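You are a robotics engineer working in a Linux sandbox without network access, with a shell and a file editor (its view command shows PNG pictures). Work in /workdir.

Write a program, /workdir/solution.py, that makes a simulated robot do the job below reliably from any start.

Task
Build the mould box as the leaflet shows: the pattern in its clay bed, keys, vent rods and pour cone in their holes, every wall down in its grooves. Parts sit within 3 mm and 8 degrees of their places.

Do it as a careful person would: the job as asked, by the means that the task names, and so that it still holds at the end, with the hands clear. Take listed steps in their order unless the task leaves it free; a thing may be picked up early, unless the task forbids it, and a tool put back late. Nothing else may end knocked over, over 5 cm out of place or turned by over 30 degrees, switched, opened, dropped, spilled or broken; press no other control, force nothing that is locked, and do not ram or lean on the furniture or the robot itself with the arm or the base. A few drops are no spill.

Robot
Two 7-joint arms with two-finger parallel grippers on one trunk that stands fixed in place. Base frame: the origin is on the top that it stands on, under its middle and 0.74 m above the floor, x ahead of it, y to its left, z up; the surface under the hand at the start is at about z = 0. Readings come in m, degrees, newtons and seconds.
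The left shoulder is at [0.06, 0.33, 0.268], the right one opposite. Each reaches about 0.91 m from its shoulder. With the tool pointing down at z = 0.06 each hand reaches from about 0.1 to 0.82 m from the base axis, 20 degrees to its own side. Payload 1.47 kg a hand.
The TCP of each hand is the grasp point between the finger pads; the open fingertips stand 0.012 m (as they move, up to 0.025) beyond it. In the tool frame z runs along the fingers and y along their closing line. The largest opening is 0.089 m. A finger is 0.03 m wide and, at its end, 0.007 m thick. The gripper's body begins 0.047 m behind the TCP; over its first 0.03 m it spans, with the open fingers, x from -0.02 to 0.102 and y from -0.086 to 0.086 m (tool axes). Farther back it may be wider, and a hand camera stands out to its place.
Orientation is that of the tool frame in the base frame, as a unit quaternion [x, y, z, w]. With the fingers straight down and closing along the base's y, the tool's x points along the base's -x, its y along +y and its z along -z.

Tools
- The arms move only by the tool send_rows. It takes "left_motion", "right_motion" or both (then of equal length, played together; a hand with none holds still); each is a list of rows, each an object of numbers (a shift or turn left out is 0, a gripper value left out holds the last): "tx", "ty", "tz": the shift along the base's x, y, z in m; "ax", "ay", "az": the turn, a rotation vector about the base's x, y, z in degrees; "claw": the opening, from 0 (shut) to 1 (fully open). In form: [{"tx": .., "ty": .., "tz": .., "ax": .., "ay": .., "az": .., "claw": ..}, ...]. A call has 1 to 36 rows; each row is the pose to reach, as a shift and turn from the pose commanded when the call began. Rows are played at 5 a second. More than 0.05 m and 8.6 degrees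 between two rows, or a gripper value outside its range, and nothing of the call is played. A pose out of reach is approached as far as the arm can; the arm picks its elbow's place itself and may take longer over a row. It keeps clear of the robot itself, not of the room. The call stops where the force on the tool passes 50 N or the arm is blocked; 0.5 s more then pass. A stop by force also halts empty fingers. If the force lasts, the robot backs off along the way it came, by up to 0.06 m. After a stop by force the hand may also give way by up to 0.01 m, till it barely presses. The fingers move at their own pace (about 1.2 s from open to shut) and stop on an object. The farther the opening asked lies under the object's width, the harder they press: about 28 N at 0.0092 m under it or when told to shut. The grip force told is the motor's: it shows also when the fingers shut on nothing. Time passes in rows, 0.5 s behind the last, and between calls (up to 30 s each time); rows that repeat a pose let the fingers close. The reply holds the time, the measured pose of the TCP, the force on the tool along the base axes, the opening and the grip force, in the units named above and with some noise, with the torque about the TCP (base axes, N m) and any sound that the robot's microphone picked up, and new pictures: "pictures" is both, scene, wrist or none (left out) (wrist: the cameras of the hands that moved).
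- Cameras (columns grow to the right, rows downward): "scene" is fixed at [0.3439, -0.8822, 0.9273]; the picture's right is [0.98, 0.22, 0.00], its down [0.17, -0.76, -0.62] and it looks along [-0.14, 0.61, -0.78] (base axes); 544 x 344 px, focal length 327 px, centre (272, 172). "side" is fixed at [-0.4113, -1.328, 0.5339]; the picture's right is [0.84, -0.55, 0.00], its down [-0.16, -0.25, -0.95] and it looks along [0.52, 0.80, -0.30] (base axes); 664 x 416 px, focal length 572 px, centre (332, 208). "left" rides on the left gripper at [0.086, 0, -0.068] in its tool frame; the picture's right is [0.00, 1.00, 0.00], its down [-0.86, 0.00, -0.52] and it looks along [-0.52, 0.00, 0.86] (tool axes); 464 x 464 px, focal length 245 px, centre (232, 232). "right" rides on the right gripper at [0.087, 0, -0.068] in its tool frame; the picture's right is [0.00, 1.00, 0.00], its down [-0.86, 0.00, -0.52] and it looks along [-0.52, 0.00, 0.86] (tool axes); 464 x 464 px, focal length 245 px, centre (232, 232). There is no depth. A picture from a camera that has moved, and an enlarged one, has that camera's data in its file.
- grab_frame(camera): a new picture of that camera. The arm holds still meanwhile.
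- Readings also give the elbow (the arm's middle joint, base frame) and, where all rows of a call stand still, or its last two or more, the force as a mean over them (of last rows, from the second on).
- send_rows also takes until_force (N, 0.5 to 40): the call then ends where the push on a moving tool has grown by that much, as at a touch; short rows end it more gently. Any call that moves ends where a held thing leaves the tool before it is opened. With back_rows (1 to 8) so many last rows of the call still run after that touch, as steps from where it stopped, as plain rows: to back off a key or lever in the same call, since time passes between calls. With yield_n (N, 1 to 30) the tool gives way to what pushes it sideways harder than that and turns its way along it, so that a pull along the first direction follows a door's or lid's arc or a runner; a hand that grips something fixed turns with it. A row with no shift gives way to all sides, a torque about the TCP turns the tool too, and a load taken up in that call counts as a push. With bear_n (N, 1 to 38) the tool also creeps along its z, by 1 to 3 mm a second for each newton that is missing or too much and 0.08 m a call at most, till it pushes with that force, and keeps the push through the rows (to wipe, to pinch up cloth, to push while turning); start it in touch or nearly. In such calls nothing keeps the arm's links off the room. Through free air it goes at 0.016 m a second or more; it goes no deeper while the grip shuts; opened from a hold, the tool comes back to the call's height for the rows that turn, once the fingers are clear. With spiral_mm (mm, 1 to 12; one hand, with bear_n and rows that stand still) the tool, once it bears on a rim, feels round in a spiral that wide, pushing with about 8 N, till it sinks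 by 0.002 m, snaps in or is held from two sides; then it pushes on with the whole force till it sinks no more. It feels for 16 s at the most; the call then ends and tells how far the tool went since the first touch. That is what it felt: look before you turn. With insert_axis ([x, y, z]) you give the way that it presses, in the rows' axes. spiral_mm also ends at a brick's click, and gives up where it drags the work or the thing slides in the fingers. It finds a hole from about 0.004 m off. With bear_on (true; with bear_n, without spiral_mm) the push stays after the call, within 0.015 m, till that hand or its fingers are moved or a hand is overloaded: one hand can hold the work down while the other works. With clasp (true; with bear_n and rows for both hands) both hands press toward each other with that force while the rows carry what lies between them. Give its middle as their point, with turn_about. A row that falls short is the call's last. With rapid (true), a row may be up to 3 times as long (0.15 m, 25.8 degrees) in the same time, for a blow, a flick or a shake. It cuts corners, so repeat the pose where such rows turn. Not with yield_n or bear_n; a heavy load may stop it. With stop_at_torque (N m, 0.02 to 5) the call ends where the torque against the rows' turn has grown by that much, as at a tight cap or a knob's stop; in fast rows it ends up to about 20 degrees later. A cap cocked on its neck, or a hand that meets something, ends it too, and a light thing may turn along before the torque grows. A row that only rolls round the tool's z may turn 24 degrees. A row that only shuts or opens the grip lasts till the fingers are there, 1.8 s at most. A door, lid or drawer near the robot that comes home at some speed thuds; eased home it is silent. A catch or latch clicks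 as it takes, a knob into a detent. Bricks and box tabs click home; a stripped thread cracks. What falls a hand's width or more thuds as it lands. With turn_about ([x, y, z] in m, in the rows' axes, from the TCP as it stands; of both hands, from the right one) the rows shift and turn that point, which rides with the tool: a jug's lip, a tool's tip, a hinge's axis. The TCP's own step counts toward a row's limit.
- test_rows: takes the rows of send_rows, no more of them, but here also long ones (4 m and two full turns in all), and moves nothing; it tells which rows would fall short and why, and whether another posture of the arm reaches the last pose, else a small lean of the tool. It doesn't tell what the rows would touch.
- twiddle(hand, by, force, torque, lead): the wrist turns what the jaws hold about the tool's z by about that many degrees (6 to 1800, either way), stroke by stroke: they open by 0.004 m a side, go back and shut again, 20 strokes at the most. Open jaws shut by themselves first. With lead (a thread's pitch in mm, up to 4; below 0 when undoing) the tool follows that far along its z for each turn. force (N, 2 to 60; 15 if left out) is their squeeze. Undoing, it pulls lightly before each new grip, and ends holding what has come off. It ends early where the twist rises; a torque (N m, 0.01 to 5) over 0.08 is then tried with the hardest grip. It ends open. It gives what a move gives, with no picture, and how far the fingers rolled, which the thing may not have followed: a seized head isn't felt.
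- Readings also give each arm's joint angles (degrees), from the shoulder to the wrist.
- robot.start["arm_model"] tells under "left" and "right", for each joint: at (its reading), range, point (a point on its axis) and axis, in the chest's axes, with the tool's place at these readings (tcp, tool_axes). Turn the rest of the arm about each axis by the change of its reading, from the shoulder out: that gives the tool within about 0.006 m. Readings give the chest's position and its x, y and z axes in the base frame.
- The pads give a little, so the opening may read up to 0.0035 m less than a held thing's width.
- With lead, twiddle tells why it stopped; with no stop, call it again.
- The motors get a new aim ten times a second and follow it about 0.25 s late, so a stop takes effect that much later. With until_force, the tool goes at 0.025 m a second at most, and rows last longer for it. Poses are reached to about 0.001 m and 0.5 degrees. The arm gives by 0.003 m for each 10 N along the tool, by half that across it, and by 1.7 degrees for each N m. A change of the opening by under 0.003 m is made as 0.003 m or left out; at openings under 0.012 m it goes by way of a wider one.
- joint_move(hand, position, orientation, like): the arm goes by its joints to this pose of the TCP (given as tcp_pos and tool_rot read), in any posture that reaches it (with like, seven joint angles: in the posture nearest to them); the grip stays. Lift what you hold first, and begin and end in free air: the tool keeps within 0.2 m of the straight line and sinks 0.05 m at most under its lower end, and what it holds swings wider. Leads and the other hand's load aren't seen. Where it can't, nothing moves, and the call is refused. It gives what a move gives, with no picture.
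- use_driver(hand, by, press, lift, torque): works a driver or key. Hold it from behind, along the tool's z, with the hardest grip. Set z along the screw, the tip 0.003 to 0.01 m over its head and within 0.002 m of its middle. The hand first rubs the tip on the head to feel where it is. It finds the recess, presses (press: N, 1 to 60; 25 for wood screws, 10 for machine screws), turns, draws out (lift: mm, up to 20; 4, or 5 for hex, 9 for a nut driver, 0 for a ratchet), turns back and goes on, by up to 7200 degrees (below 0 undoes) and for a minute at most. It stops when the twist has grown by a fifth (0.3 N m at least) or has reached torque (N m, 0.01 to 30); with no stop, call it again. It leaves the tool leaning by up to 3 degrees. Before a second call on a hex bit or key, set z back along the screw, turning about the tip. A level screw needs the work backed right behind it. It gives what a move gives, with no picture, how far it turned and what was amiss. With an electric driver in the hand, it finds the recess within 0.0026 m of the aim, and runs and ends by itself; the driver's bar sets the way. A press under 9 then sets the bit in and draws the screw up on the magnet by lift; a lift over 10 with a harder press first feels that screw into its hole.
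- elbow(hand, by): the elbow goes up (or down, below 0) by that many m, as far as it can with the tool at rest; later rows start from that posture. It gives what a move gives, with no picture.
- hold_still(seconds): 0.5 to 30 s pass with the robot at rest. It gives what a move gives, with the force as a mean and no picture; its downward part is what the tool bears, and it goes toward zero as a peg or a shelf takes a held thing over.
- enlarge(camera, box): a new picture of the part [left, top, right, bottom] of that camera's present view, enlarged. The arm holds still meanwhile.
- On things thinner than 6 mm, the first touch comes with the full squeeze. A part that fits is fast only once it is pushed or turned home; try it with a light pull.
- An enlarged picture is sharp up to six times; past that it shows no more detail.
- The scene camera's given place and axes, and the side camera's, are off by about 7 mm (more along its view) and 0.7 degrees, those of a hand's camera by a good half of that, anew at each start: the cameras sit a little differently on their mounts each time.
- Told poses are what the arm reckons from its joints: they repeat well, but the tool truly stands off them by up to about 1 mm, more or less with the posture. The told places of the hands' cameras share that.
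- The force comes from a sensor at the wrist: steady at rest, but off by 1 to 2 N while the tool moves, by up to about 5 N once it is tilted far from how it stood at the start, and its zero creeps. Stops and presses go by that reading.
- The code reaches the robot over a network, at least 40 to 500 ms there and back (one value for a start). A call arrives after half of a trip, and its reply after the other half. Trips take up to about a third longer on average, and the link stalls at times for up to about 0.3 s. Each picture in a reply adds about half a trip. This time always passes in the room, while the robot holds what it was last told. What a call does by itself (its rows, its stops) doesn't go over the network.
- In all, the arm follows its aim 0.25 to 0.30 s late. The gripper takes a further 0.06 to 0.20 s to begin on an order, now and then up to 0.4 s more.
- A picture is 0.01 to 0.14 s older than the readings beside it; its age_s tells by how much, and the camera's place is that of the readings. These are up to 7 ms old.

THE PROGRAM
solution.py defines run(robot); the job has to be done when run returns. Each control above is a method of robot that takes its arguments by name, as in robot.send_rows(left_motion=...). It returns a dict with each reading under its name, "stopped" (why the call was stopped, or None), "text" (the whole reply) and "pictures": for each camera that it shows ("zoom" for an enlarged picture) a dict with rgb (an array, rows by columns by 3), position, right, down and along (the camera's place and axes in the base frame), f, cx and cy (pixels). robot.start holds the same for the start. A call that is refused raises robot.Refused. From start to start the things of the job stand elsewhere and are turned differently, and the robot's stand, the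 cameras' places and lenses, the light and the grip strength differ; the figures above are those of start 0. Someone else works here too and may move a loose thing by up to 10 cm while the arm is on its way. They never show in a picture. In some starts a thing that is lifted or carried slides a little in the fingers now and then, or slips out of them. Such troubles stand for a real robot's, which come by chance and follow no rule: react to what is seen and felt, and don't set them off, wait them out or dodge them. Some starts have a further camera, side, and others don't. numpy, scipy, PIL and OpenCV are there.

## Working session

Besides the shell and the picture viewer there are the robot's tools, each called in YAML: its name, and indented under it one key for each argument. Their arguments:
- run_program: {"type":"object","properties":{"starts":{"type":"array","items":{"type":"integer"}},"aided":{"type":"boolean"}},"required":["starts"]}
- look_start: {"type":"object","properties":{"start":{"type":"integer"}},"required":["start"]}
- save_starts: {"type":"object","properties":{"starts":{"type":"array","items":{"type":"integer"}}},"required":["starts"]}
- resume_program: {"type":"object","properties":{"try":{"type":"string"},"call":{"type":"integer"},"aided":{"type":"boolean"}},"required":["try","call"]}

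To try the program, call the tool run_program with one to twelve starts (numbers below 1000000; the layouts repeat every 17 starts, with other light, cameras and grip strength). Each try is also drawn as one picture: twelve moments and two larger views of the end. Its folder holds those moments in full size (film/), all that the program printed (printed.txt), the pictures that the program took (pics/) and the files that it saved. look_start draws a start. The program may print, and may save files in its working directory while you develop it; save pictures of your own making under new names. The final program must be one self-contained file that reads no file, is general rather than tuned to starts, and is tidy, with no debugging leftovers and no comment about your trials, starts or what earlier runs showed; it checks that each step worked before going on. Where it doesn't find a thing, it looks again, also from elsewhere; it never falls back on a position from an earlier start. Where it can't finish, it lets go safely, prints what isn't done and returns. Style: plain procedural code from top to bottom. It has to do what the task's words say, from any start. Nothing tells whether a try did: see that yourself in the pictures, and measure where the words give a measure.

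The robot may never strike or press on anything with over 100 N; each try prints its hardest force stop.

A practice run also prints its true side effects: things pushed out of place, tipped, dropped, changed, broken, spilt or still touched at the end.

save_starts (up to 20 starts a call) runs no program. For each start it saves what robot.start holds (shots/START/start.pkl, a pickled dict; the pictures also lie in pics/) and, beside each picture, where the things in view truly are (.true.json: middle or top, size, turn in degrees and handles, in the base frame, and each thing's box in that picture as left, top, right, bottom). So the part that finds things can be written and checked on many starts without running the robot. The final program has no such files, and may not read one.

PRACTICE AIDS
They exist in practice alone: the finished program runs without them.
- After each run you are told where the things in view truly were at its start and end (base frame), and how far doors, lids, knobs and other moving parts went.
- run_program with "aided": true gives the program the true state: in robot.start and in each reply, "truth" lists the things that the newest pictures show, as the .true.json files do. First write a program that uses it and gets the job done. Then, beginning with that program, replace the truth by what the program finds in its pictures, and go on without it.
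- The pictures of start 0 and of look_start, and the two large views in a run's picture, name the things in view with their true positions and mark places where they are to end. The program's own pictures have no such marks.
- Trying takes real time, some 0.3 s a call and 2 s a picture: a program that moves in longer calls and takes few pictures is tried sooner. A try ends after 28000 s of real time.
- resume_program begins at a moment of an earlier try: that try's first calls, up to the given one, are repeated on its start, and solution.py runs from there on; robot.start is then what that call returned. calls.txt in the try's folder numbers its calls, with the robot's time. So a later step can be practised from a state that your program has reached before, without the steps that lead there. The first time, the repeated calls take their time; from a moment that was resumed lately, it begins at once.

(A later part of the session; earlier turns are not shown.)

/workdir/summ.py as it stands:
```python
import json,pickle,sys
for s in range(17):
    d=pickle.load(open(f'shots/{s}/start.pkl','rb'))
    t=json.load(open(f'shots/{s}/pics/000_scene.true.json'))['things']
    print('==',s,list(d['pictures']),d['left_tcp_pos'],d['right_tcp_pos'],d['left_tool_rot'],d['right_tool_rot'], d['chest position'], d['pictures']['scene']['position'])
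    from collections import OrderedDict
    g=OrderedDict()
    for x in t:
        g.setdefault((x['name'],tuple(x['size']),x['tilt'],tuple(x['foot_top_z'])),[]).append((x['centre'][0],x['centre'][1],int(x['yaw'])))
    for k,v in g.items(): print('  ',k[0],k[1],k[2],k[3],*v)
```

View /workdir/view/s.png

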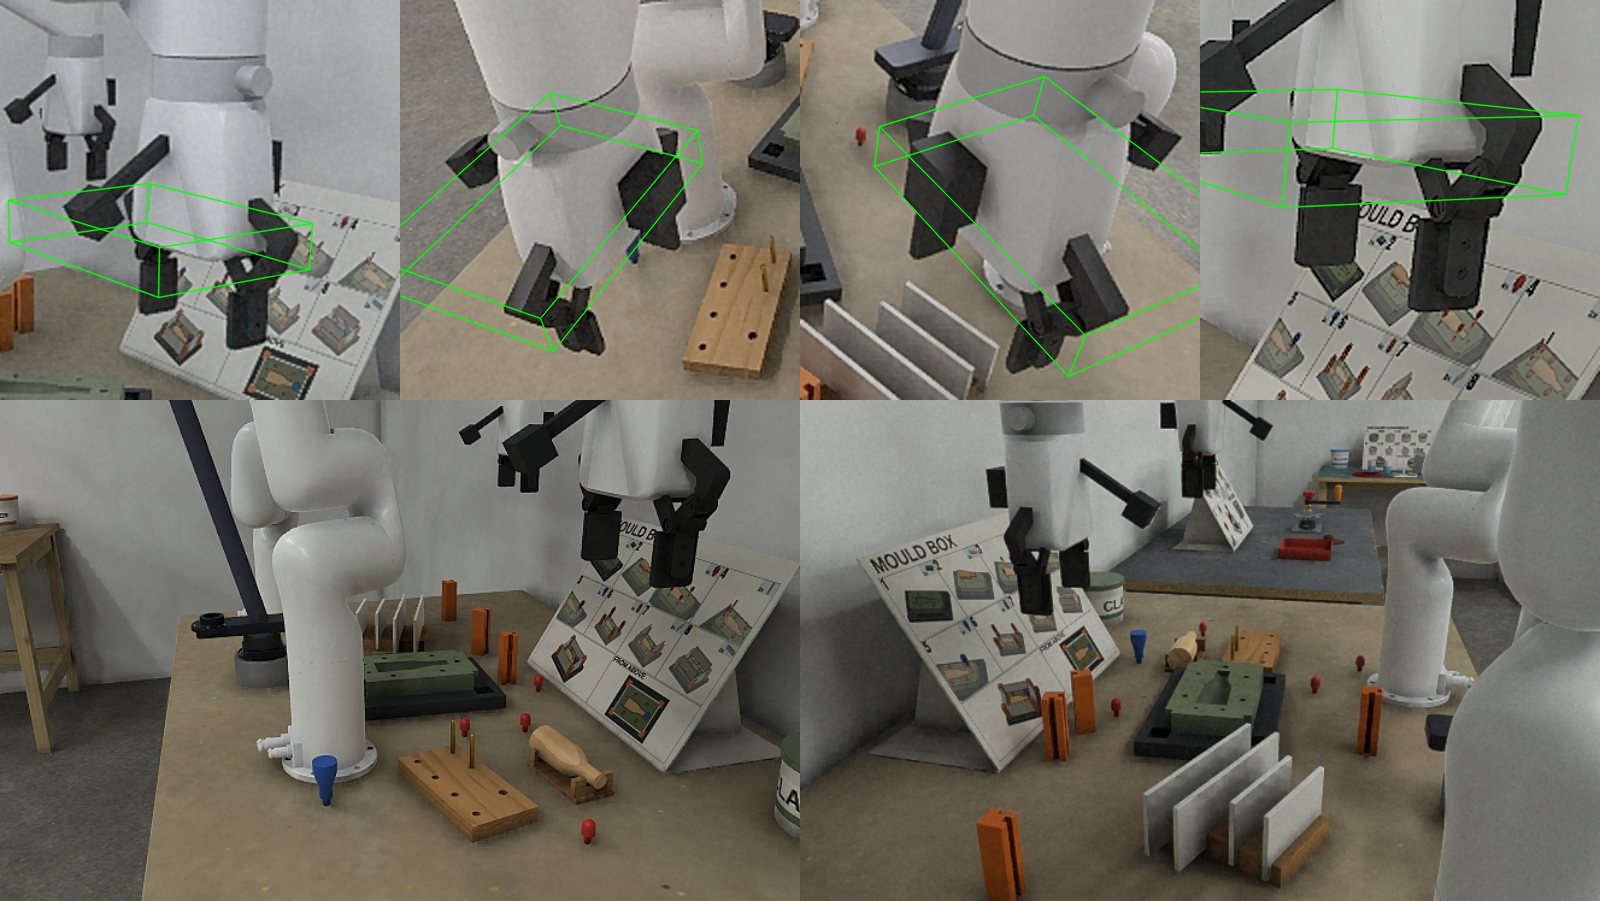

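```bash
cd /workdir; ls; cat src/a_head.py; cat exp_survey.py; nproc; free -g
```

```text
ba0.py
cal9.pkl
colstat.py
exp_survey.py
explib.py
meas1.py
meas2.py
meas3.py
mont.py
mosaic.py
pics
runs
sheet.py
shots
solution.py
src
start0
summ.py
view
"""Builds the mould box: pattern, keys, vent rods, pour cone, corner posts, short walls, long walls."""
import itertools

import cv2
import numpy as np
from scipy import ndimage
from scipy.optimize import least_squares
from scipy.spatial.transform import Rotation

MM = 0.001
HANDS = ("left", "right")
SIDE = {"left": 1, "right": -1}
SHOULDER = {"left": np.array([0.06, 0.33, 0.268]), "right": np.array([0.06, -0.33, 0.268])}
FULL_OPENING = 0.0888
UP = np.array([0.0, 0.0, 1.0])


# ---------------------------------------------------------------- poses (4 x 4 matrices, degrees)

def unit(v):
    return v / np.linalg.norm(v, axis=-1, keepdims=True)


def wrap(angle):
    return (angle + 180.0) % 360.0 - 180.0


def heading(v):
    return np.degrees(np.arctan2(v[1], v[0]))


def pose_of(position=(0, 0, 0), turn=(0, 0, 0)):
    pose = np.eye(4)
    pose[:3, :3] = Rotation.from_rotvec(turn, degrees=True).as_matrix()
    pose[:3, 3] = position
    return pose


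def turn_of(matrix):
    return Rotation.from_matrix(matrix[:3, :3]).as_rotvec(degrees=True)


def inverse(pose):
    back = np.eye(4)
    back[:3, :3] = pose[:3, :3].T
    back[:3, 3] = -pose[:3, 3] @ pose[:3, :3]
    return back


def apply(pose, points):
    return np.asarray(points) @ pose[:3, :3].T + pose[:3, 3]


def shifted(pose, by):
    moved = pose.copy()
    moved[:3, 3] += by
    return moved


def tool_pose(position, yaw, tilt=0.0):
    """Fingers down with the camera's side toward yaw; a tilt above 0 lifts the camera's side."""
    return pose_of(position, (0, 0, yaw)) @ pose_of(turn=(0, -tilt, 0)) @ pose_of(turn=(180, 0, 0))


def tool_yaw(pose):
    return heading(pose[:3, 1]) + 90.0
import pickle
LOG=[]
def note(job,reply):
    for k,v in reply.items():
        if k.startswith(HANDS): job['now'][k]=v
    return reply
def measured(job,hand):
    pose=np.eye(4); pose[:3,:3]=Rotation.from_quat(job['now'][hand+'_tool_rot']).as_matrix(); pose[:3,3]=job['now'][hand+'_tcp_pos']; return pose
def polar(hand,pose):
    d=pose[:3,3]-SHOULDER[hand]; az=heading(d)
    return np.array([np.hypot(*d[:2]),az,pose[2,3],wrap(tool_yaw(pose)-az)])
def sweep(job,hand,b):
    a=job['aim'][hand]; pa,pb=polar(hand,a),polar(hand,b)
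    j7=SIDE[hand]*job['now'][hand+'_joint angles'][6]; pa[3]=j7+wrap(pa[3]-j7)
    ra=pose_of(turn=(0,0,-tool_yaw(a)))@a; rb=pose_of(turn=(0,0,-tool_yaw(b)))@b
    rv=turn_of(rb@inverse(ra))
    n=int(max(np.linalg.norm([pb[0]-pa[0],pb[2]-pa[2],np.radians(pb[1]-pa[1])*max(pa[0],pb[0])])/0.045,(abs(pb[1]+pb[3]-pa[1]-pa[3])+np.linalg.norm(rv))/8))+1
    out=[]
    for f in np.arange(1,n+1)/n:
        r,az,z,w=pa+(pb-pa)*f
        T=pose_of(turn=(0,0,az+w))@pose_of(turn=rv*f)@ra
        T[:3,3]=[SHOULDER[hand][0]+r*np.cos(np.radians(az)),SHOULDER[hand][1]+r*np.sin(np.radians(az)),z]
        out.append(T)
    return out
def play(job,hand,poses):
    for i in range(0,len(poses),20):
        a=job['aim'][hand]; ch=poses[i:i+20]
        rows=[dict(zip(('tx','ty','tz','ax','ay','az'),map(float,np.r_[p[:3,3]-a[:3,3],turn_of(p@inverse(a))]))) for p in ch]
        r=note(job,job['robot'].send_rows(**{hand+'_motion':rows})); job['aim'][hand]=ch[-1]
        m=measured(job,hand); e=np.linalg.norm(m[:3,3]-ch[-1][:3,3])
        if r['stopped'] or e>0.003: print('SHORT',hand,e,r['stopped'],ch[-1][:3,3],r[hand+'_joint angles']); job['aim'][hand]=m
def station(hand,az,r,z,w,tilt):
    az=az*SIDE[hand]
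    return tool_pose([SHOULDER[hand][0]+r*np.cos(np.radians(az)),SHOULDER[hand][1]+r*np.sin(np.radians(az)),z],az+w*SIDE[hand],tilt)
def snap(job,hand,tag):
    r=job['robot'].grab_frame(camera=hand); LOG.append(dict(tag=tag,hand=hand,pic=r['pictures'][hand],st=dict(job['now']),truth=r.get('truth')))
def run(robot):
    try: main(robot)
    finally: pickle.dump(LOG,open('log.pkl','wb'))
def main(robot):
    job=dict(robot=robot,now={}); note(job,robot.start); job['aim']={h:measured(job,h) for h in HANDS}
    b=np.array(robot.start['truth'][0]['centre'])
    LOG.append(dict(tag='start',start=robot.start,pic=robot.start['pictures']['left']))
    for h in HANDS: play(job,h,sweep(job,h,station(h,70,0.33,0.36,-90,0)))
    for h in HANDS:
        for az in (70,30,-10,-45,-72):
            play(job,h,sweep(job,h,station(h,az,0.37,0.38,-90 if az>-60 else -90,15))); snap(job,h,f'survey{az}')
        d=b-SHOULDER[h]; az=heading(d)
        for w in (-110,0,110):
            T=tool_pose([b[0],b[1],0.2],az+w*SIDE[h]); T[:3,3]-=T[:3,0]*0.04
            play(job,h,sweep(job,h,T)); snap(job,h,'board')
        play(job,h,sweep(job,h,station(h,70,0.33,0.36,-90,0)))
    pickle.dump(LOG,open('log.pkl','wb'))
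2
               total        used        free      shared  buff/cache   available
Mem:               3           0           3           0           0           3
Swap:              0           0           0
```

```bash
cd /workdir; python3 summ.py | head -150; cat ba0.py | head -80; cat sheet.py
```

```text
== 0 ['scene', 'right', 'left', 'side'] [0.4627, -0.0097, 0.2779] [0.0894, -0.7296, 0.3067] [0.0, 1.0, 0.0, 0.0] [0.0, 1.0, 0.0, 0.0] [0.0, -0.0001, 0.2681] [ 0.3439 -0.8822  0.9273]
   moulding board (0.256, 0.18, 0.052) 0 (0.0, 0.052) (0.277, -0.216, -41)
   small bottle pattern (0.042, 0.042, 0.118) 90 (0.007, 0.049) (0.39, -0.444, -174)
   mould key (0.015, 0.015, 0.029) 0 (0.0, 0.029) (0.451, -0.451, -174) (0.395, -0.602, -19) (0.02, -0.433, -48) (0.167, -0.527, 87)
   vent rod (0.006, 0.006, 0.06) 0 (0.006, 0.066) (0.296, -0.41, -90) (0.296, -0.455, -90)
   pour cone (0.029, 0.029, 0.058) 0 (0.0, 0.058) (0.131, -0.439, 47)
   corner post (0.026, 0.026, 0.088) 0 (0.0, 0.088) (0.37, 0.265, 113) (0.397, 0.171, -152) (0.461, 0.138, 91) (0.387, 0.077, 9)
   short box wall (0.111, 0.006, 0.072) 0 (0.006, 0.078) (0.113, 0.085, -113) (0.148, 0.07, -113)
   long box wall (0.187, 0.006, 0.072) 0 (0.006, 0.078) (0.183, 0.055, -113)
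== 1 ['scene', 'right', 'left', 'side'] [0.3723, 0.1202, 0.3321] [0.3725, -0.1219, 0.3544] [0.0, 1.0, 0.0, 0.0] [0.001, 1.0, 0.0, -0.001] [-0.0001, -0.0, 0.2679] [-0.0912 -0.0071  0.783 ]
   moulding board (0.256, 0.18, 0.052) 0 (0.0, 0.052) (0.357, -0.042, -88)
   small bottle pattern (0.042, 0.042, 0.118) 90 (0.007, 0.049) (0.395, -0.326, 165)
   mould key (0.015, 0.015, 0.029) 90 (-0.001, 0.016) (0.313, -0.393, -111)
   mould key (0.015, 0.015, 0.029) 0 (0.0, 0.029) (0.427, -0.472, -70) (0.379, -0.204, -146) (0.149, -0.136, 155)
   vent rod (0.006, 0.006, 0.06) 0 (0.006, 0.066) (0.292, -0.295, -103) (0.281, -0.339, -103)
   pour cone (0.029, 0.029, 0.058) 0 (0.0, 0.058) (0.346, -0.443, -175)
   corner post (0.026, 0.026, 0.088) 0 (0.0, 0.088) (0.514, 0.248, 0) (0.225, 0.008, 93) (0.354, 0.397, -159) (0.57, 0.332, 93)
   short box wall (0.111, 0.006, 0.072) 0 (0.006, 0.078) (0.186, 0.232, -68) (0.222, 0.246, -68)
   long box wall (0.187, 0.006, 0.072) 0 (0.006, 0.078) (0.257, 0.261, -68)
== 2 ['scene', 'right', 'left', 'side'] [0.4625, 0.0073, 0.3187] [0.2522, -0.6815, 0.3329] [0.0, 1.0, 0.0, 0.0] [0.0, 1.0, 0.0, 0.0] [0.0001, 0.0001, 0.2681] [ 0.5111 -0.9492  0.7418]
   moulding board (0.256, 0.18, 0.052) 0 (0.0, 0.052) (0.228, -0.142, -3)
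   small bottle pattern (0.042, 0.042, 0.118) 90 (0.007, 0.049) (0.341, -0.459, -166)
   mould key (0.015, 0.015, 0.029) 0 (0.0, 0.029) (0.297, -0.587, -93) (0.257, -0.31, 176) (0.43, -0.187, -180) (0.346, -0.319, 71)
   vent rod (0.006, 0.006, 0.06) 0 (0.006, 0.066) (0.212, -0.387, -78) (0.222, -0.431, -78)
   pour cone (0.029, 0.029, 0.058) 0 (0.0, 0.058) (0.038, -0.436, -87)
   corner post (0.026, 0.026, 0.088) 0 (0.0, 0.088) (0.087, 0.056, -134) (0.397, -0.134, -98) (0.407, 0.016, -50) (0.421, 0.244, 5)
   short box wall (0.111, 0.006, 0.072) 0 (0.006, 0.078) (0.203, 0.142, -111) (0.239, 0.128, -111)
   long box wall (0.187, 0.006, 0.072) 0 (0.006, 0.078) (0.274, 0.115, -111)
== 3 ['scene', 'right', 'left', 'side'] [0.457, 0.0709, 0.2569] [0.3952, -0.3305, 0.3122] [0.0, 1.0, -0.001, 0.0] [0.0, 1.0, -0.001, 0.0] [-0.0001, 0.0, 0.2679] [ 0.1412 -0.8948  0.6064]
   moulding board (0.256, 0.18, 0.052) 0 (0.0, 0.052) (0.337, -0.175, -88)
   small bottle pattern (0.042, 0.042, 0.118) 90 (0.007, 0.049) (0.433, -0.383, -171)
   mould key (0.015, 0.015, 0.029) 0 (0.0, 0.029) (0.203, -0.293, 95) (0.484, -0.154, -25) (0.133, -0.4, -53) (0.431, -0.523, -83)
   vent rod (0.006, 0.006, 0.06) 0 (0.006, 0.066) (0.346, -0.36, -90) (0.346, -0.405, -90)
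   pour cone (0.029, 0.029, 0.058) 0 (0.0, 0.058) (0.512, -0.361, 115)
   corner post (0.026, 0.026, 0.088) 0 (0.0, 0.088) (0.513, -0.104, -58) (0.127, -0.122, 88) (0.462, 0.227, 175) (0.52, -0.026, 102)
   short box wall (0.111, 0.006, 0.072) 0 (0.006, 0.078) (0.205, 0.114, -115) (0.24, 0.098, -115)
   long box wall (0.187, 0.006, 0.072) 0 (0.006, 0.078) (0.274, 0.082, -115)
== 4 ['scene', 'right', 'left', 'side'] [0.3434, 0.1876, 0.3343] [0.375, -0.112, 0.3545] [0.0, 1.0, 0.0, 0.0] [0.0, 1.0, 0.0, 0.0] [0.0001, -0.0, 0.268] [ 0.2534 -0.7968  0.7914]
   moulding board (0.256, 0.18, 0.052) 0 (0.0, 0.052) (0.343, -0.118, -105)
   small bottle pattern (0.042, 0.042, 0.118) 90 (0.007, 0.049) (0.479, -0.357, 163)
   mould key (0.015, 0.015, 0.029) 0 (0.0, 0.029) (0.415, -0.462, 35) (0.5, -0.136, 154) (0.383, -0.421, -37) (0.184, -0.224, 149)
   vent rod (0.006, 0.006, 0.06) 0 (0.006, 0.066) (0.346, -0.31, -90) (0.346, -0.355, -90)
   pour cone (0.029, 0.029, 0.058) 0 (0.0, 0.058) (0.27, -0.523, -159)
   corner post (0.026, 0.026, 0.088) 0 (0.0, 0.088) (0.609, 0.275, 16) (0.424, 0.311, -91) (0.317, 0.094, -174) (0.488, 0.292, -176)
   short box wall (0.111, 0.006, 0.072) 0 (0.006, 0.078) (0.276, 0.228, -92) (0.314, 0.227, -92)
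   long box wall (0.187, 0.006, 0.072) 0 (0.006, 0.078) (0.352, 0.225, -92)
== 5 ['scene', 'right', 'left', 'side'] [0.3576, 0.5315, 0.3264] [0.5347, 0.0021, 0.2743] [0.0, 1.0, 0.0, 0.0] [0.0, 1.0, 0.0, 0.0] [-0.0001, -0.0, 0.2681] [0.6108 0.7637 0.6902]
   moulding board (0.256, 0.18, 0.052) 0 (0.0, 0.052) (0.334, 0.12, 75)
   small bottle pattern (0.042, 0.042, 0.118) 90 (0.007, 0.049) (0.314, -0.17, -156)
   mould key (0.015, 0.015, 0.029) 0 (0.0, 0.029) (0.488, -0.009, -4) (0.118, 0.032, -136) (0.385, -0.07, -122) (0.463, -0.071, 50)
   vent rod (0.006, 0.006, 0.06) 0 (0.006, 0.066) (0.212, -0.123, -126) (0.185, -0.159, -126)
   pour cone (0.029, 0.029, 0.058) 0 (0.0, 0.058) (0.186, -0.314, 88)
   corner post (0.026, 0.026, 0.088) 0 (0.0, 0.088) (0.589, 0.357, -37) (0.4, 0.395, 21) (0.471, 0.446, 170) (0.413, 0.328, -95)
   short box wall (0.111, 0.006, 0.072) 0 (0.006, 0.078) (0.229, 0.381, -73) (0.265, 0.392, -73)
   long box wall (0.187, 0.006, 0.072) 0 (0.006, 0.078) (0.302, 0.403, -73)
== 6 ['scene', 'right', 'left', 'side'] [0.3706, 0.1264, 0.3431] [0.3688, -0.1314, 0.3087] [0.0, 1.0, 0.0, 0.0] [0.0, 1.0, 0.0, -0.001] [-0.0, -0.0001, 0.268] [ 0.434  -0.7229  0.8334]
   moulding board (0.256, 0.18, 0.052) 0 (0.0, 0.052) (0.333, -0.039, -101)
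   small bottle pattern (0.042, 0.042, 0.118) 90 (0.007, 0.049) (0.401, -0.304, 160)
   mould key (0.015, 0.015, 0.029) 0 (0.0, 0.029) (0.55, -0.336, 139) (0.466, -0.471, -49) (0.319, -0.495, -131) (0.116, -0.416, -68)
   vent rod (0.006, 0.006, 0.06) 0 (0.006, 0.066) (0.299, -0.244, -99) (0.292, -0.289, -99)
   pour cone (0.029, 0.029, 0.058) 0 (0.0, 0.058) (0.521, -0.08, -157)
   corner post (0.026, 0.026, 0.088) 0 (0.0, 0.088) (0.413, 0.291, -5) (0.644, 0.277, -49) (0.418, 0.222, -53) (0.441, 0.168, 62)
   short box wall (0.111, 0.006, 0.072) 0 (0.006, 0.078) (0.154, 0.22, -72) (0.191, 0.231, -72)
   long box wall (0.187, 0.006, 0.072) 0 (0.006, 0.078) (0.227, 0.243, -72)
== 7 ['scene', 'right', 'left', 'side'] [0.384, 0.0765, 0.3133] [0.4948, -0.3039, 0.2689] [-0.002, 1.0, 0.0, 0.0] [-0.001, 1.0, 0.0, 0.0] [-0.0, -0.0003, 0.2679] [0.6216 0.5006 0.82  ]
   moulding board (0.256, 0.18, 0.052) 0 (0.0, 0.052) (0.351, -0.134, 169)
   small bottle pattern (0.042, 0.042, 0.118) 90 (0.007, 0.049) (0.382, -0.33, -158)
   mould key (0.015, 0.015, 0.029) 0 (0.0, 0.029) (0.145, -0.194, -45) (0.432, -0.427, -106) (0.478, -0.327, -109) (0.176, -0.268, -140)
   vent rod (0.006, 0.006, 0.06) 0 (0.006, 0.066) (0.296, -0.31, -90) (0.296, -0.355, -90)
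   pour cone (0.029, 0.029, 0.058) 0 (0.0, 0.058) (0.24, -0.523, 30)
   corner post (0.026, 0.026, 0.088) 0 (0.0, 0.088) (0.526, 0.304, 149) (0.102, 0.068, -75) (0.398, 0.023, -138) (0.466, 0.125, 35)
   short box wall (0.111, 0.006, 0.072) 0 (0.006, 0.078) (0.212, 0.147, -89) (0.25, 0.148, -89)
   long box wall (0.187, 0.006, 0.072) 0 (0.006, 0.078) (0.288, 0.149, -89)
== 8 ['scene', 'right', 'left', 'side'] [0.4359, 0.3735, 0.256] [0.4627, 0.0047, 0.3091] [0.0, 1.0, 0.0, 0.001] [-0.001, 1.0, 0.0, 0.0] [0.0002, -0.0001, 0.268] [0.5961 0.8458 1.1516]
   moulding board (0.256, 0.18, 0.052) 0 (0.0, 0.052) (0.343, 0.072, -79)
   small bottle pattern (0.042, 0.042, 0.118) 90 (0.007, 0.049) (0.497, -0.205, -179)
   mould key (0.015, 0.015, 0.029) 0 (0.0, 0.029) (0.237, -0.21, 81) (0.109, -0.189, -104) (0.215, -0.099, 173) (0.198, -0.192, -127)
   vent rod (0.006, 0.006, 0.06) 0 (0.006, 0.066) (0.362, -0.154, -92) (0.361, -0.199, -92)
   pour cone (0.029, 0.029, 0.058) 0 (0.0, 0.058) (0.24, -0.413, 57)
   corner post (0.026, 0.026, 0.088) 0 (0.0, 0.088) (0.389, 0.471, 153) (0.508, 0.083, -98) (0.659, 0.333, 17) (0.487, 0.264, -89)
   short box wall (0.111, 0.006, 0.072) 0 (0.006, 0.078) (0.185, 0.312, -67) (0.22, 0.327, -67)
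   long box wall (0.187, 0.006, 0.072) 0 (0.006, 0.078) (0.255, 0.342, -67)
== 9 ['scene', 'right', 'left', 'side'] [0.3502, 0.1749, 0.3397] [0.3713, -0.1236, 0.3473] [0.0, 1.0, 0.0, 0.0] [-0.001, 1.0, 0.0, 0.0] [0.0, -0.0001, 0.268] [ 0.2591 -0.6696  0.7342]
   moulding board (0.256, 0.18, 0.052) 0 (0.0, 0.052) (0.352, -0.061, -87)
   small bottle pattern (0.042, 0.042, 0.118) 90 (0.007, 0.049) (0.457, -0.282, -157)
   mould key (0.015, 0.015, 0.029) 0 (0.0, 0.029) (0.285, 0.128, -44) (0.229, -0.186, -13) (0.126, -0.209, 140) (0.172, -0.185, -98)
   vent rod (0.006, 0.006, 0.06) 0 (0.006, 0.066) (0.328, -0.292, -89) (0.329, -0.337, -89)
   pour cone (0.029, 0.029, 0.058) 0 (0.0, 0.058) (0.383, -0.254, -169)
   corner post (0.026, 0.026, 0.088) 0 (0.0, 0.088) (0.358, 0.12, 145) (0.496, 0.04, -85) (0.59, 0.254, 44) (0.609, 0.173, 19)
   short box wall (0.111, 0.006, 0.072) 0 (0.006, 0.078) (0.317, 0.216, -58) (0.349, 0.236, -58)
   long box wall (0.187, 0.006, 0.072) 0 (0.006, 0.078) (0.381, 0.257, -58)
== 10 ['scene', 'right', 'left', 'side'] [0.3835, 0.0789, 0.3475] [0.4406, -0.409, 0.2931] [0.0, 1.0, 0.0, 0.0] [0.0, 1.0, 0.001, 0.0] [0.0001, -0.0002, 0.268] [ 0.0419 -1.1472  0.8206]
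   moulding board (0.256, 0.18, 0.052) 0 (0.0, 0.052) (0.358, -0.219, 92)
   small bottle pattern (0.042, 0.042, 0.118) 90 (0.007, 0.049) (0.489, -0.442, -165)
   mould key (0.015, 0.015, 0.029) 0 (0.0, 0.029) (0.233, -0.347, 28) (0.425, -0.447, 178) (0.401, -0.511, 95) (0.491, -0.271, -92)
   vent rod (0.006, 0.006, 0.06) 0 (0.006, 0.066) (0.341, -0.407, -95) (0.336, -0.452, -95)
   pour cone (0.029, 0.029, 0.058) 0 (0.0, 0.058) (0.197, -0.162, 77)
   corner post (0.026, 0.026, 0.088) 0 (0.0, 0.088) (0.465, 0.197, -97) (0.293, -0.012, 168) (0.505, -0.194, -172) (0.564, 0.178, -173)
   short box wall (0.111, 0.006, 0.072) 0 (0.006, 0.078) (0.39, 0.043, -83) (0.427, 0.047, -83)
   long box wall (0.187, 0.006, 0.072) 0 (0.006, 0.078) (0.465, 0.052, -83)
== 11 ['scene', 'right', 'left', 'side'] [0.3862, 0.2553, 0.326] [0.3793, -0.0978, 0.3433] [-0.001, 1.0, 0.001, 0.002] [-0.001, 1.0, 0.0, 0.0] [-0.0001, -0.0001, 0.2681] [ 0.1694 -0.955   0.9209]
   moulding board (0.256, 0.18, 0.052) 0 (0.0, 0.052) (0.276, 0.11, 3)
   small bottle pattern (0.042, 0.042, 0.118) 90 (0.007, 0.049) (0.468, -0.185, -155)
   mould key (0.015, 0.015, 0.029) 0 (0.0, 0.029) (0.197, -0.176, -144) (0.137, -0.207, 160) (0.156, -0.132, 130) (0.191, -0.23, 23)
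   vent rod (0.006, 0.006, 0.06) 0 (0.006, 0.066) (0.357, -0.175, -85) (0.362, -0.22, -85)
   pour cone (0.029, 0.029, 0.058) 0 (0.0, 0.058) (0.39, -0.074, 178)
   corner post (0.026, 0.026, 0.088) 0 (0.0, 0.088) (0.516, 0.025, 152) (0.462, 0.394, -57) (0.543, 0.343, -6) (0.57, 0.401, -79)
   short box wall (0.111, 0.006, 0.072) 0 (0.006, 0.078) (0.266, 0.314, -86) (0.304, 0.317, -86)
   long box wall (0.187, 0.006, 0.072) 0 (0.006, 0.078) (0.342, 0.319, -86)
== 12 ['scene', 'right', 'left', 'side'] [0.4607, 0.0492, 0.2328] [0.5497, -0.33, 0.2162] [-0.001, 1.0, 0.0, 0.001] [0.0, 1.0, 0.0, 0.0] [0.0, 0.0, 0.2681] [ 0.4917 -0.9521  1.1914]
   moulding board (0.256, 0.18, 0.052) 0 (0.0, 0.052) (0.191, -0.117, -71)
   small bottle pattern (0.042, 0.042, 0.118) 90 (0.007, 0.049) (0.498, -0.422, 168)
   mould key (0.015, 0.015, 0.029) 0 (0.0, 0.029) (0.221, -0.551, -42) (0.499, -0.234, 15) (0.289, -0.542, 110) (0.152, -0.493, -133)
   vent rod (0.006, 0.006, 0.06) 0 (0.006, 0.066) (0.335, -0.358, -92) (0.333, -0.403, -92)
   pour cone (0.029, 0.029, 0.058) 0 (0.0, 0.058) (0.117, -0.403, -157)
   corner post (0.026, 0.026, 0.088) 0 (0.0, 0.088) (0.412, -0.344, -118) (0.442, -0.107, -4) (0.42, -0.027, 6) (0.588, 0.189, -161)
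   short box wall (0.111, 0.006, 0.072) 0 (0.006, 0.078) (0.296, 0.139, -95) (0.334, 0.135, -95)
   long box wall (0.187, 0.006, 0.072) 0 (0.006, 0.078) (0.372, 0.132, -95)
== 13 ['scene', 'right', 'left', 'side'] [0.4424, 0.1352, 0.2641] [0.4049, -0.2239, 0.3157] [0.001, 1.0, 0.002, 0.001] [0.0, 1.0, 0.0, 0.001] [-0.0, -0.0001, 0.2681] [-0.0932 -0.0367  1.0304]
   moulding board (0.256, 0.18, 0.052) 0 (0.0, 0.052) (0.244, -0.148, -89)
   small bottle pattern (0.042, 0.042, 0.118) 90 (0.007, 0.049) (0.382, -0.43, -164)
   mould key (0.015, 0.015, 0.029) 0 (0.0, 0.029) (0.106, -0.194, 120) (0.371, -0.167, -8) (0.412, -0.281, 64) (0.138, -0.5, -23)
   vent rod (0.006, 0.006, 0.06) 0 (0.006, 0.066) (0.255, -0.338, -92) (0.254, -0.383, -92)
   pour cone (0.029, 0.029, 0.058) 0 (0.0, 0.058) (0.038, -0.438, 113)
   corner post (0.026, 0.026, 0.088) 0 (0.0, 0.088) (0.411, 0.018, 170) (0.018, 0.088, 127) (0.307, 0.244, 53) (0.523, 0.259, -131)
   short box wall (0.111, 0.006, 0.072) 0 (0.006, 0.078) (0.209, 0.109, -94) (0.247, 0.106, -94)
   long box wall (0.187, 0.006, 0.072) 0 (0.006, 0.078) (0.285, 0.103, -94)
== 14 ['scene', 'right', 'left', 'side'] [0.3702, 0.1272, 0.3301] [0.4239, -0.1866, 0.298] [0.0, 1.0, 0.0, 0.0] [0.0, 1.0, 0.001, -0.001] [0.0002, 0.0001, 0.2679] [0.5677 0.8078 1.101 ]
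   moulding board (0.256, 0.18, 0.052) 0 (0.0, 0.052) (0.235, -0.018, -92)
   small bottle pattern (0.042, 0.042, 0.118) 90 (0.007, 0.049) (0.416, -0.347, 162)
   mould key (0.015, 0.015, 0.029) 0 (0.0, 0.029) (0.312, -0.434, -104) (0.317, -0.378, -145) (0.425, -0.047, 176) (0.464, -0.451, 31)
   pour cone (0.029, 0.029, 0.058) 0 (0.0, 0.058) (0.495, -0.221, -76)
   corner post (0.026, 0.026, 0.088) 0 (0.0, 0.088) (0.45, 0.241, 15) (0.498, 0.351, 22) (0.402, 0.071, -135) (0.491, 0.138, -97)
   short box wall (0.111, 0.006, 0.072) 0 (0.006, 0.078) (0.19, 0.247, -87) (0.228, 0.249, -87)
   long box wall (0.187, 0.006, 0.072) 0 (0.006, 0.078) (0.266, 0.251, -87) (0.304, 0.254, -87)
   pattern cradle (0.056, 0.106, 0.029) 0 (0.0, 0.029) (0.415, -0.348, -25)
== 15 ['scene', 'right', 'left', 'side'] [0.4654, 0.2107, 0.3064] [0.349, -0.1779, 0.3343] [0.001, 1.0, 0.0, 0.0] [0.0, 1.0, -0.001, 0.0] [-0.0001, -0.0001, 0.268] [ 0.1614 -0.7005  0.6834]
   moulding board (0.256, 0.18, 0.052) 0 (0.0, 0.052) (0.326, -0.037, 99)
   small bottle pattern (0.042, 0.042, 0.118) 90 (0.007, 0.049) (0.447, -0.283, -173)
   mould key (0.015, 0.015, 0.029) 0 (0.0, 0.029) (0.136, -0.262, 11) (0.481, -0.039, 2) (0.518, -0.088, -80) (0.513, -0.33, 48)
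   vent rod (0.006, 0.006, 0.06) 0 (0.006, 0.066) (0.372, -0.275, -96) (0.367, -0.32, -96)
   pour cone (0.029, 0.029, 0.058) 0 (0.0, 0.058) (0.195, -0.231, -60)
   corner post (0.026, 0.026, 0.088) 0 (0.0, 0.088) (0.468, 0.03, -33) (0.484, 0.245, -115) (0.272, 0.166, -165) (0.426, 0.138, 1)
   short box wall (0.111, 0.006, 0.072) 0 (0.006, 0.078) (0.273, 0.271, -95) (0.311, 0.268, -95)
   long box wall (0.187, 0.006, 0.072) 0 (0.006, 0.078) (0.349, 0.264, -95)
== 16 ['scene', 'right', 'left', 'side'] [0.377, 0.1056, 0.3027] [0.491, -0.306, 0.2672] [-0.001, 1.0, 0.0, 0.0] [0.0, 1.0, 0.0, 0.0] [-0.0001, -0.0, 0.2681] [-0.1148 -0.408   0.944 ]
   moulding board (0.256, 0.18, 0.052) 0 (0.0, 0.052) (0.37, -0.011, -10)
   small bottle pattern (0.042, 0.042, 0.118) 90 (0.007, 0.049) (0.406, -0.304, 167)
   mould key (0.015, 0.015, 0.029) 0 (0.0, 0.029) (0.415, -0.158, -98) (0.507, -0.186, 44) (0.155, -0.036, -167) (0.368, -0.178, -52)
   vent rod (0.006, 0.006, 0.06) 0 (0.006, 0.066) (0.283, -0.275, -84) (0.287, -0.32, -84)
import pickle,numpy as np,cv2
from scipy.optimize import least_squares
from scipy.spatial.transform import Rotation as Rot
from scipy.ndimage import map_coordinates
from PIL import Image
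L=pickle.load(open('runs/003_start9/log.pkl','rb'))
def cam(p,c=np.zeros(6)):
    R=np.c_[p['right'],p['down'],p['along']]
    U,_,V=np.linalg.svd(R);R=U@V
    return p['position']+R@c[:3],R@Rot.from_rotvec(c[3:6]).as_matrix()
def proj(p,P,c=np.zeros(6)):
    o,R=cam(p,c);q=(np.atleast_2d(P)-o)@R
    return q[:,:2]/q[:,2:]*p['f']+[p['cx'],p['cy']]
def back(p,uv,z,c=np.zeros(6)):
    o,R=cam(p,c);d=np.c_[(np.atleast_2d(uv)-[p['cx'],p['cy']])/p['f'],np.ones(len(np.atleast_2d(uv)))]@R.T
    return o+d*((z-o[2])/d[:,2])[:,None]
def rect(p,centre,yaw,z,w,h,res,c=np.zeros(6)):
    xs=(np.arange(w)-w/2+.5)*res;ys=-(np.arange(h)-h/2+.5)*res
    X,Y=np.meshgrid(xs,ys);a=np.radians(yaw)
    P=np.stack([centre[0]+X*np.cos(a)-Y*np.sin(a),centre[1]+X*np.sin(a)+Y*np.cos(a),X*0+z],-1).reshape(-1,3)
    uv=(proj(p,P,c)-.5).reshape(h,w,2).astype(np.float32)
    return cv2.remap(p['rgb'],uv[...,0],uv[...,1],cv2.INTER_CUBIC)
if __name__=='__main__':
    H0=np.array([[0.075,0],[0.04,0.04],[0.04,-0.04],[-0.04,0.04],[-0.04,-0.04],[-0.075,0.02],[-0.075,-0.02]])
    obs=[]
    for i in list(range(9))+[9,11,13,15]:
        p=L[i]['pic'];g=p['rgb'].astype(float)[...,1]
        im=p['rgb'].astype(float)
        green=((im[...,1]>im[...,0]*1.05)&(im[...,1]>im[...,2]*1.1)&(im[...,1]>50)).astype(np.uint8)
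        lvl=np.median(g[green>0])
        n,lab,st,ce=cv2.connectedComponentsWithStats((g<lvl*.55).astype(np.uint8))
        a=np.radians(-87);Rb=np.array([[np.cos(a),-np.sin(a)],[np.sin(a),np.cos(a)]])
        for k in range(1,n):
            if not 25<st[k,4]<900: continue
            P=back(p,ce[k]+.5,0.052)[0];q=(P[:2]-[0.352,-0.061])@Rb
            d=np.linalg.norm(H0-q,axis=1);j=d.argmin()
            if d[j]>0.012: continue
            th=np.linspace(0,2*np.pi,32,endpoint=False);rs=np.linspace(0.002,0.008,61)
            pts=[]
            for t in th:
                Q=P+np.c_[rs*np.cos(t),rs*np.sin(t),rs*0];uv=proj(p,Q)
                v=map_coordinates(g,(uv-.5).T[::-1],order=1);dv=np.gradient(v);w=np.clip(dv-dv.max()*.4,0,None)
                pts.append((uv*w[:,None]).sum(0)/w.sum())
            obs.append((i,j,np.array(pts)))
    print(len(obs))
    def res(x,show=False):
        c=x[:6];H=x[6:20].reshape(7,2);rad=x[20:27];z=0.052+x[27]*0;out=[]
        for i,j,pts in obs:
            Q=back(L[i]['pic'],pts,z,c)[:,:2]-H[j]
            r=np.linalg.norm(Q,axis=1)-rad[j];out.append(r*1000)
        return np.concatenate(out)
    x0=np.r_[np.zeros(6),(H0@Rb.T+[0.352,-0.061]).ravel(),np.ones(7)*.0045,0]
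    s=least_squares(res,x0,x_scale=0.001,loss='soft_l1',f_scale=.3);x=s.x
    print('cam',x[:3]*1000,np.degrees(x[3:6]),'rms',np.sqrt(np.mean(s.fun**2)))
    H=x[6:20].reshape(7,2);cc=H[1:5].mean(0);ax=H[0]-H[5:].mean(0);a=np.arctan2(ax[1],ax[0]);Rb=np.array([[np.cos(a),-np.sin(a)],[np.sin(a),np.cos(a)]])
    print(cc,np.degrees(a));print(np.round((H-cc)@Rb*1000,2),np.round(x[20:27]*2000,2))
    for i in sorted(set(o[0] for o in obs)):
        e=[]
        for ii,j,pts in obs:
            if ii==i:
                Q=back(L[i]['pic'],pts,0.052,x[:6])[:,:2];e.append(Q.mean(0)-H[j])
        e=np.array(e)*1000;print(i,len(e),np.round(e.mean(0),2),np.round(e.std(0),2))
    pickle.dump((x[:6],cc,np.degrees(a)),open('cal9.pkl','wb'))
    im=rect(L[8]['pic'],cc,np.degrees(a),0.052,1200,800,0.0002,x[:6])
    Image.fromarray(im).save('view/s.png')
import pickle,sys,numpy as np,cv2
from PIL import Image
def sheet(ims,labels,cols,name,size=464,gain=1.0):
    out=[]
    for im,l in zip(ims,labels):
        im=np.clip(cv2.resize(im,(size,size),interpolation=cv2.INTER_AREA if size<im.shape[0] else cv2.INTER_CUBIC)*gain,0,255).astype(np.uint8)
        cv2.putText(im,str(l),(4,16),0,0.55,(255,255,0),1,cv2.LINE_AA); out.append(im)
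    while len(out)%cols: out.append(out[0]*0)
    Image.fromarray(np.vstack([np.hstack(out[i:i+cols]) for i in range(0,len(out),cols)])).save(name)
if __name__=='__main__':
    L=pickle.load(open(sys.argv[1],'rb'))
    idx=eval(sys.argv[2])
    sheet([L[i]['pic']['rgb'] for i in idx],[f"{i} {L[i]['tag']}" for i in idx],int(sys.argv[3]),'view/s.png',int(sys.argv[4]) if len(sys.argv)>4 else 464,float(sys.argv[5]) if len(sys.argv)>5 else 1.0)
```

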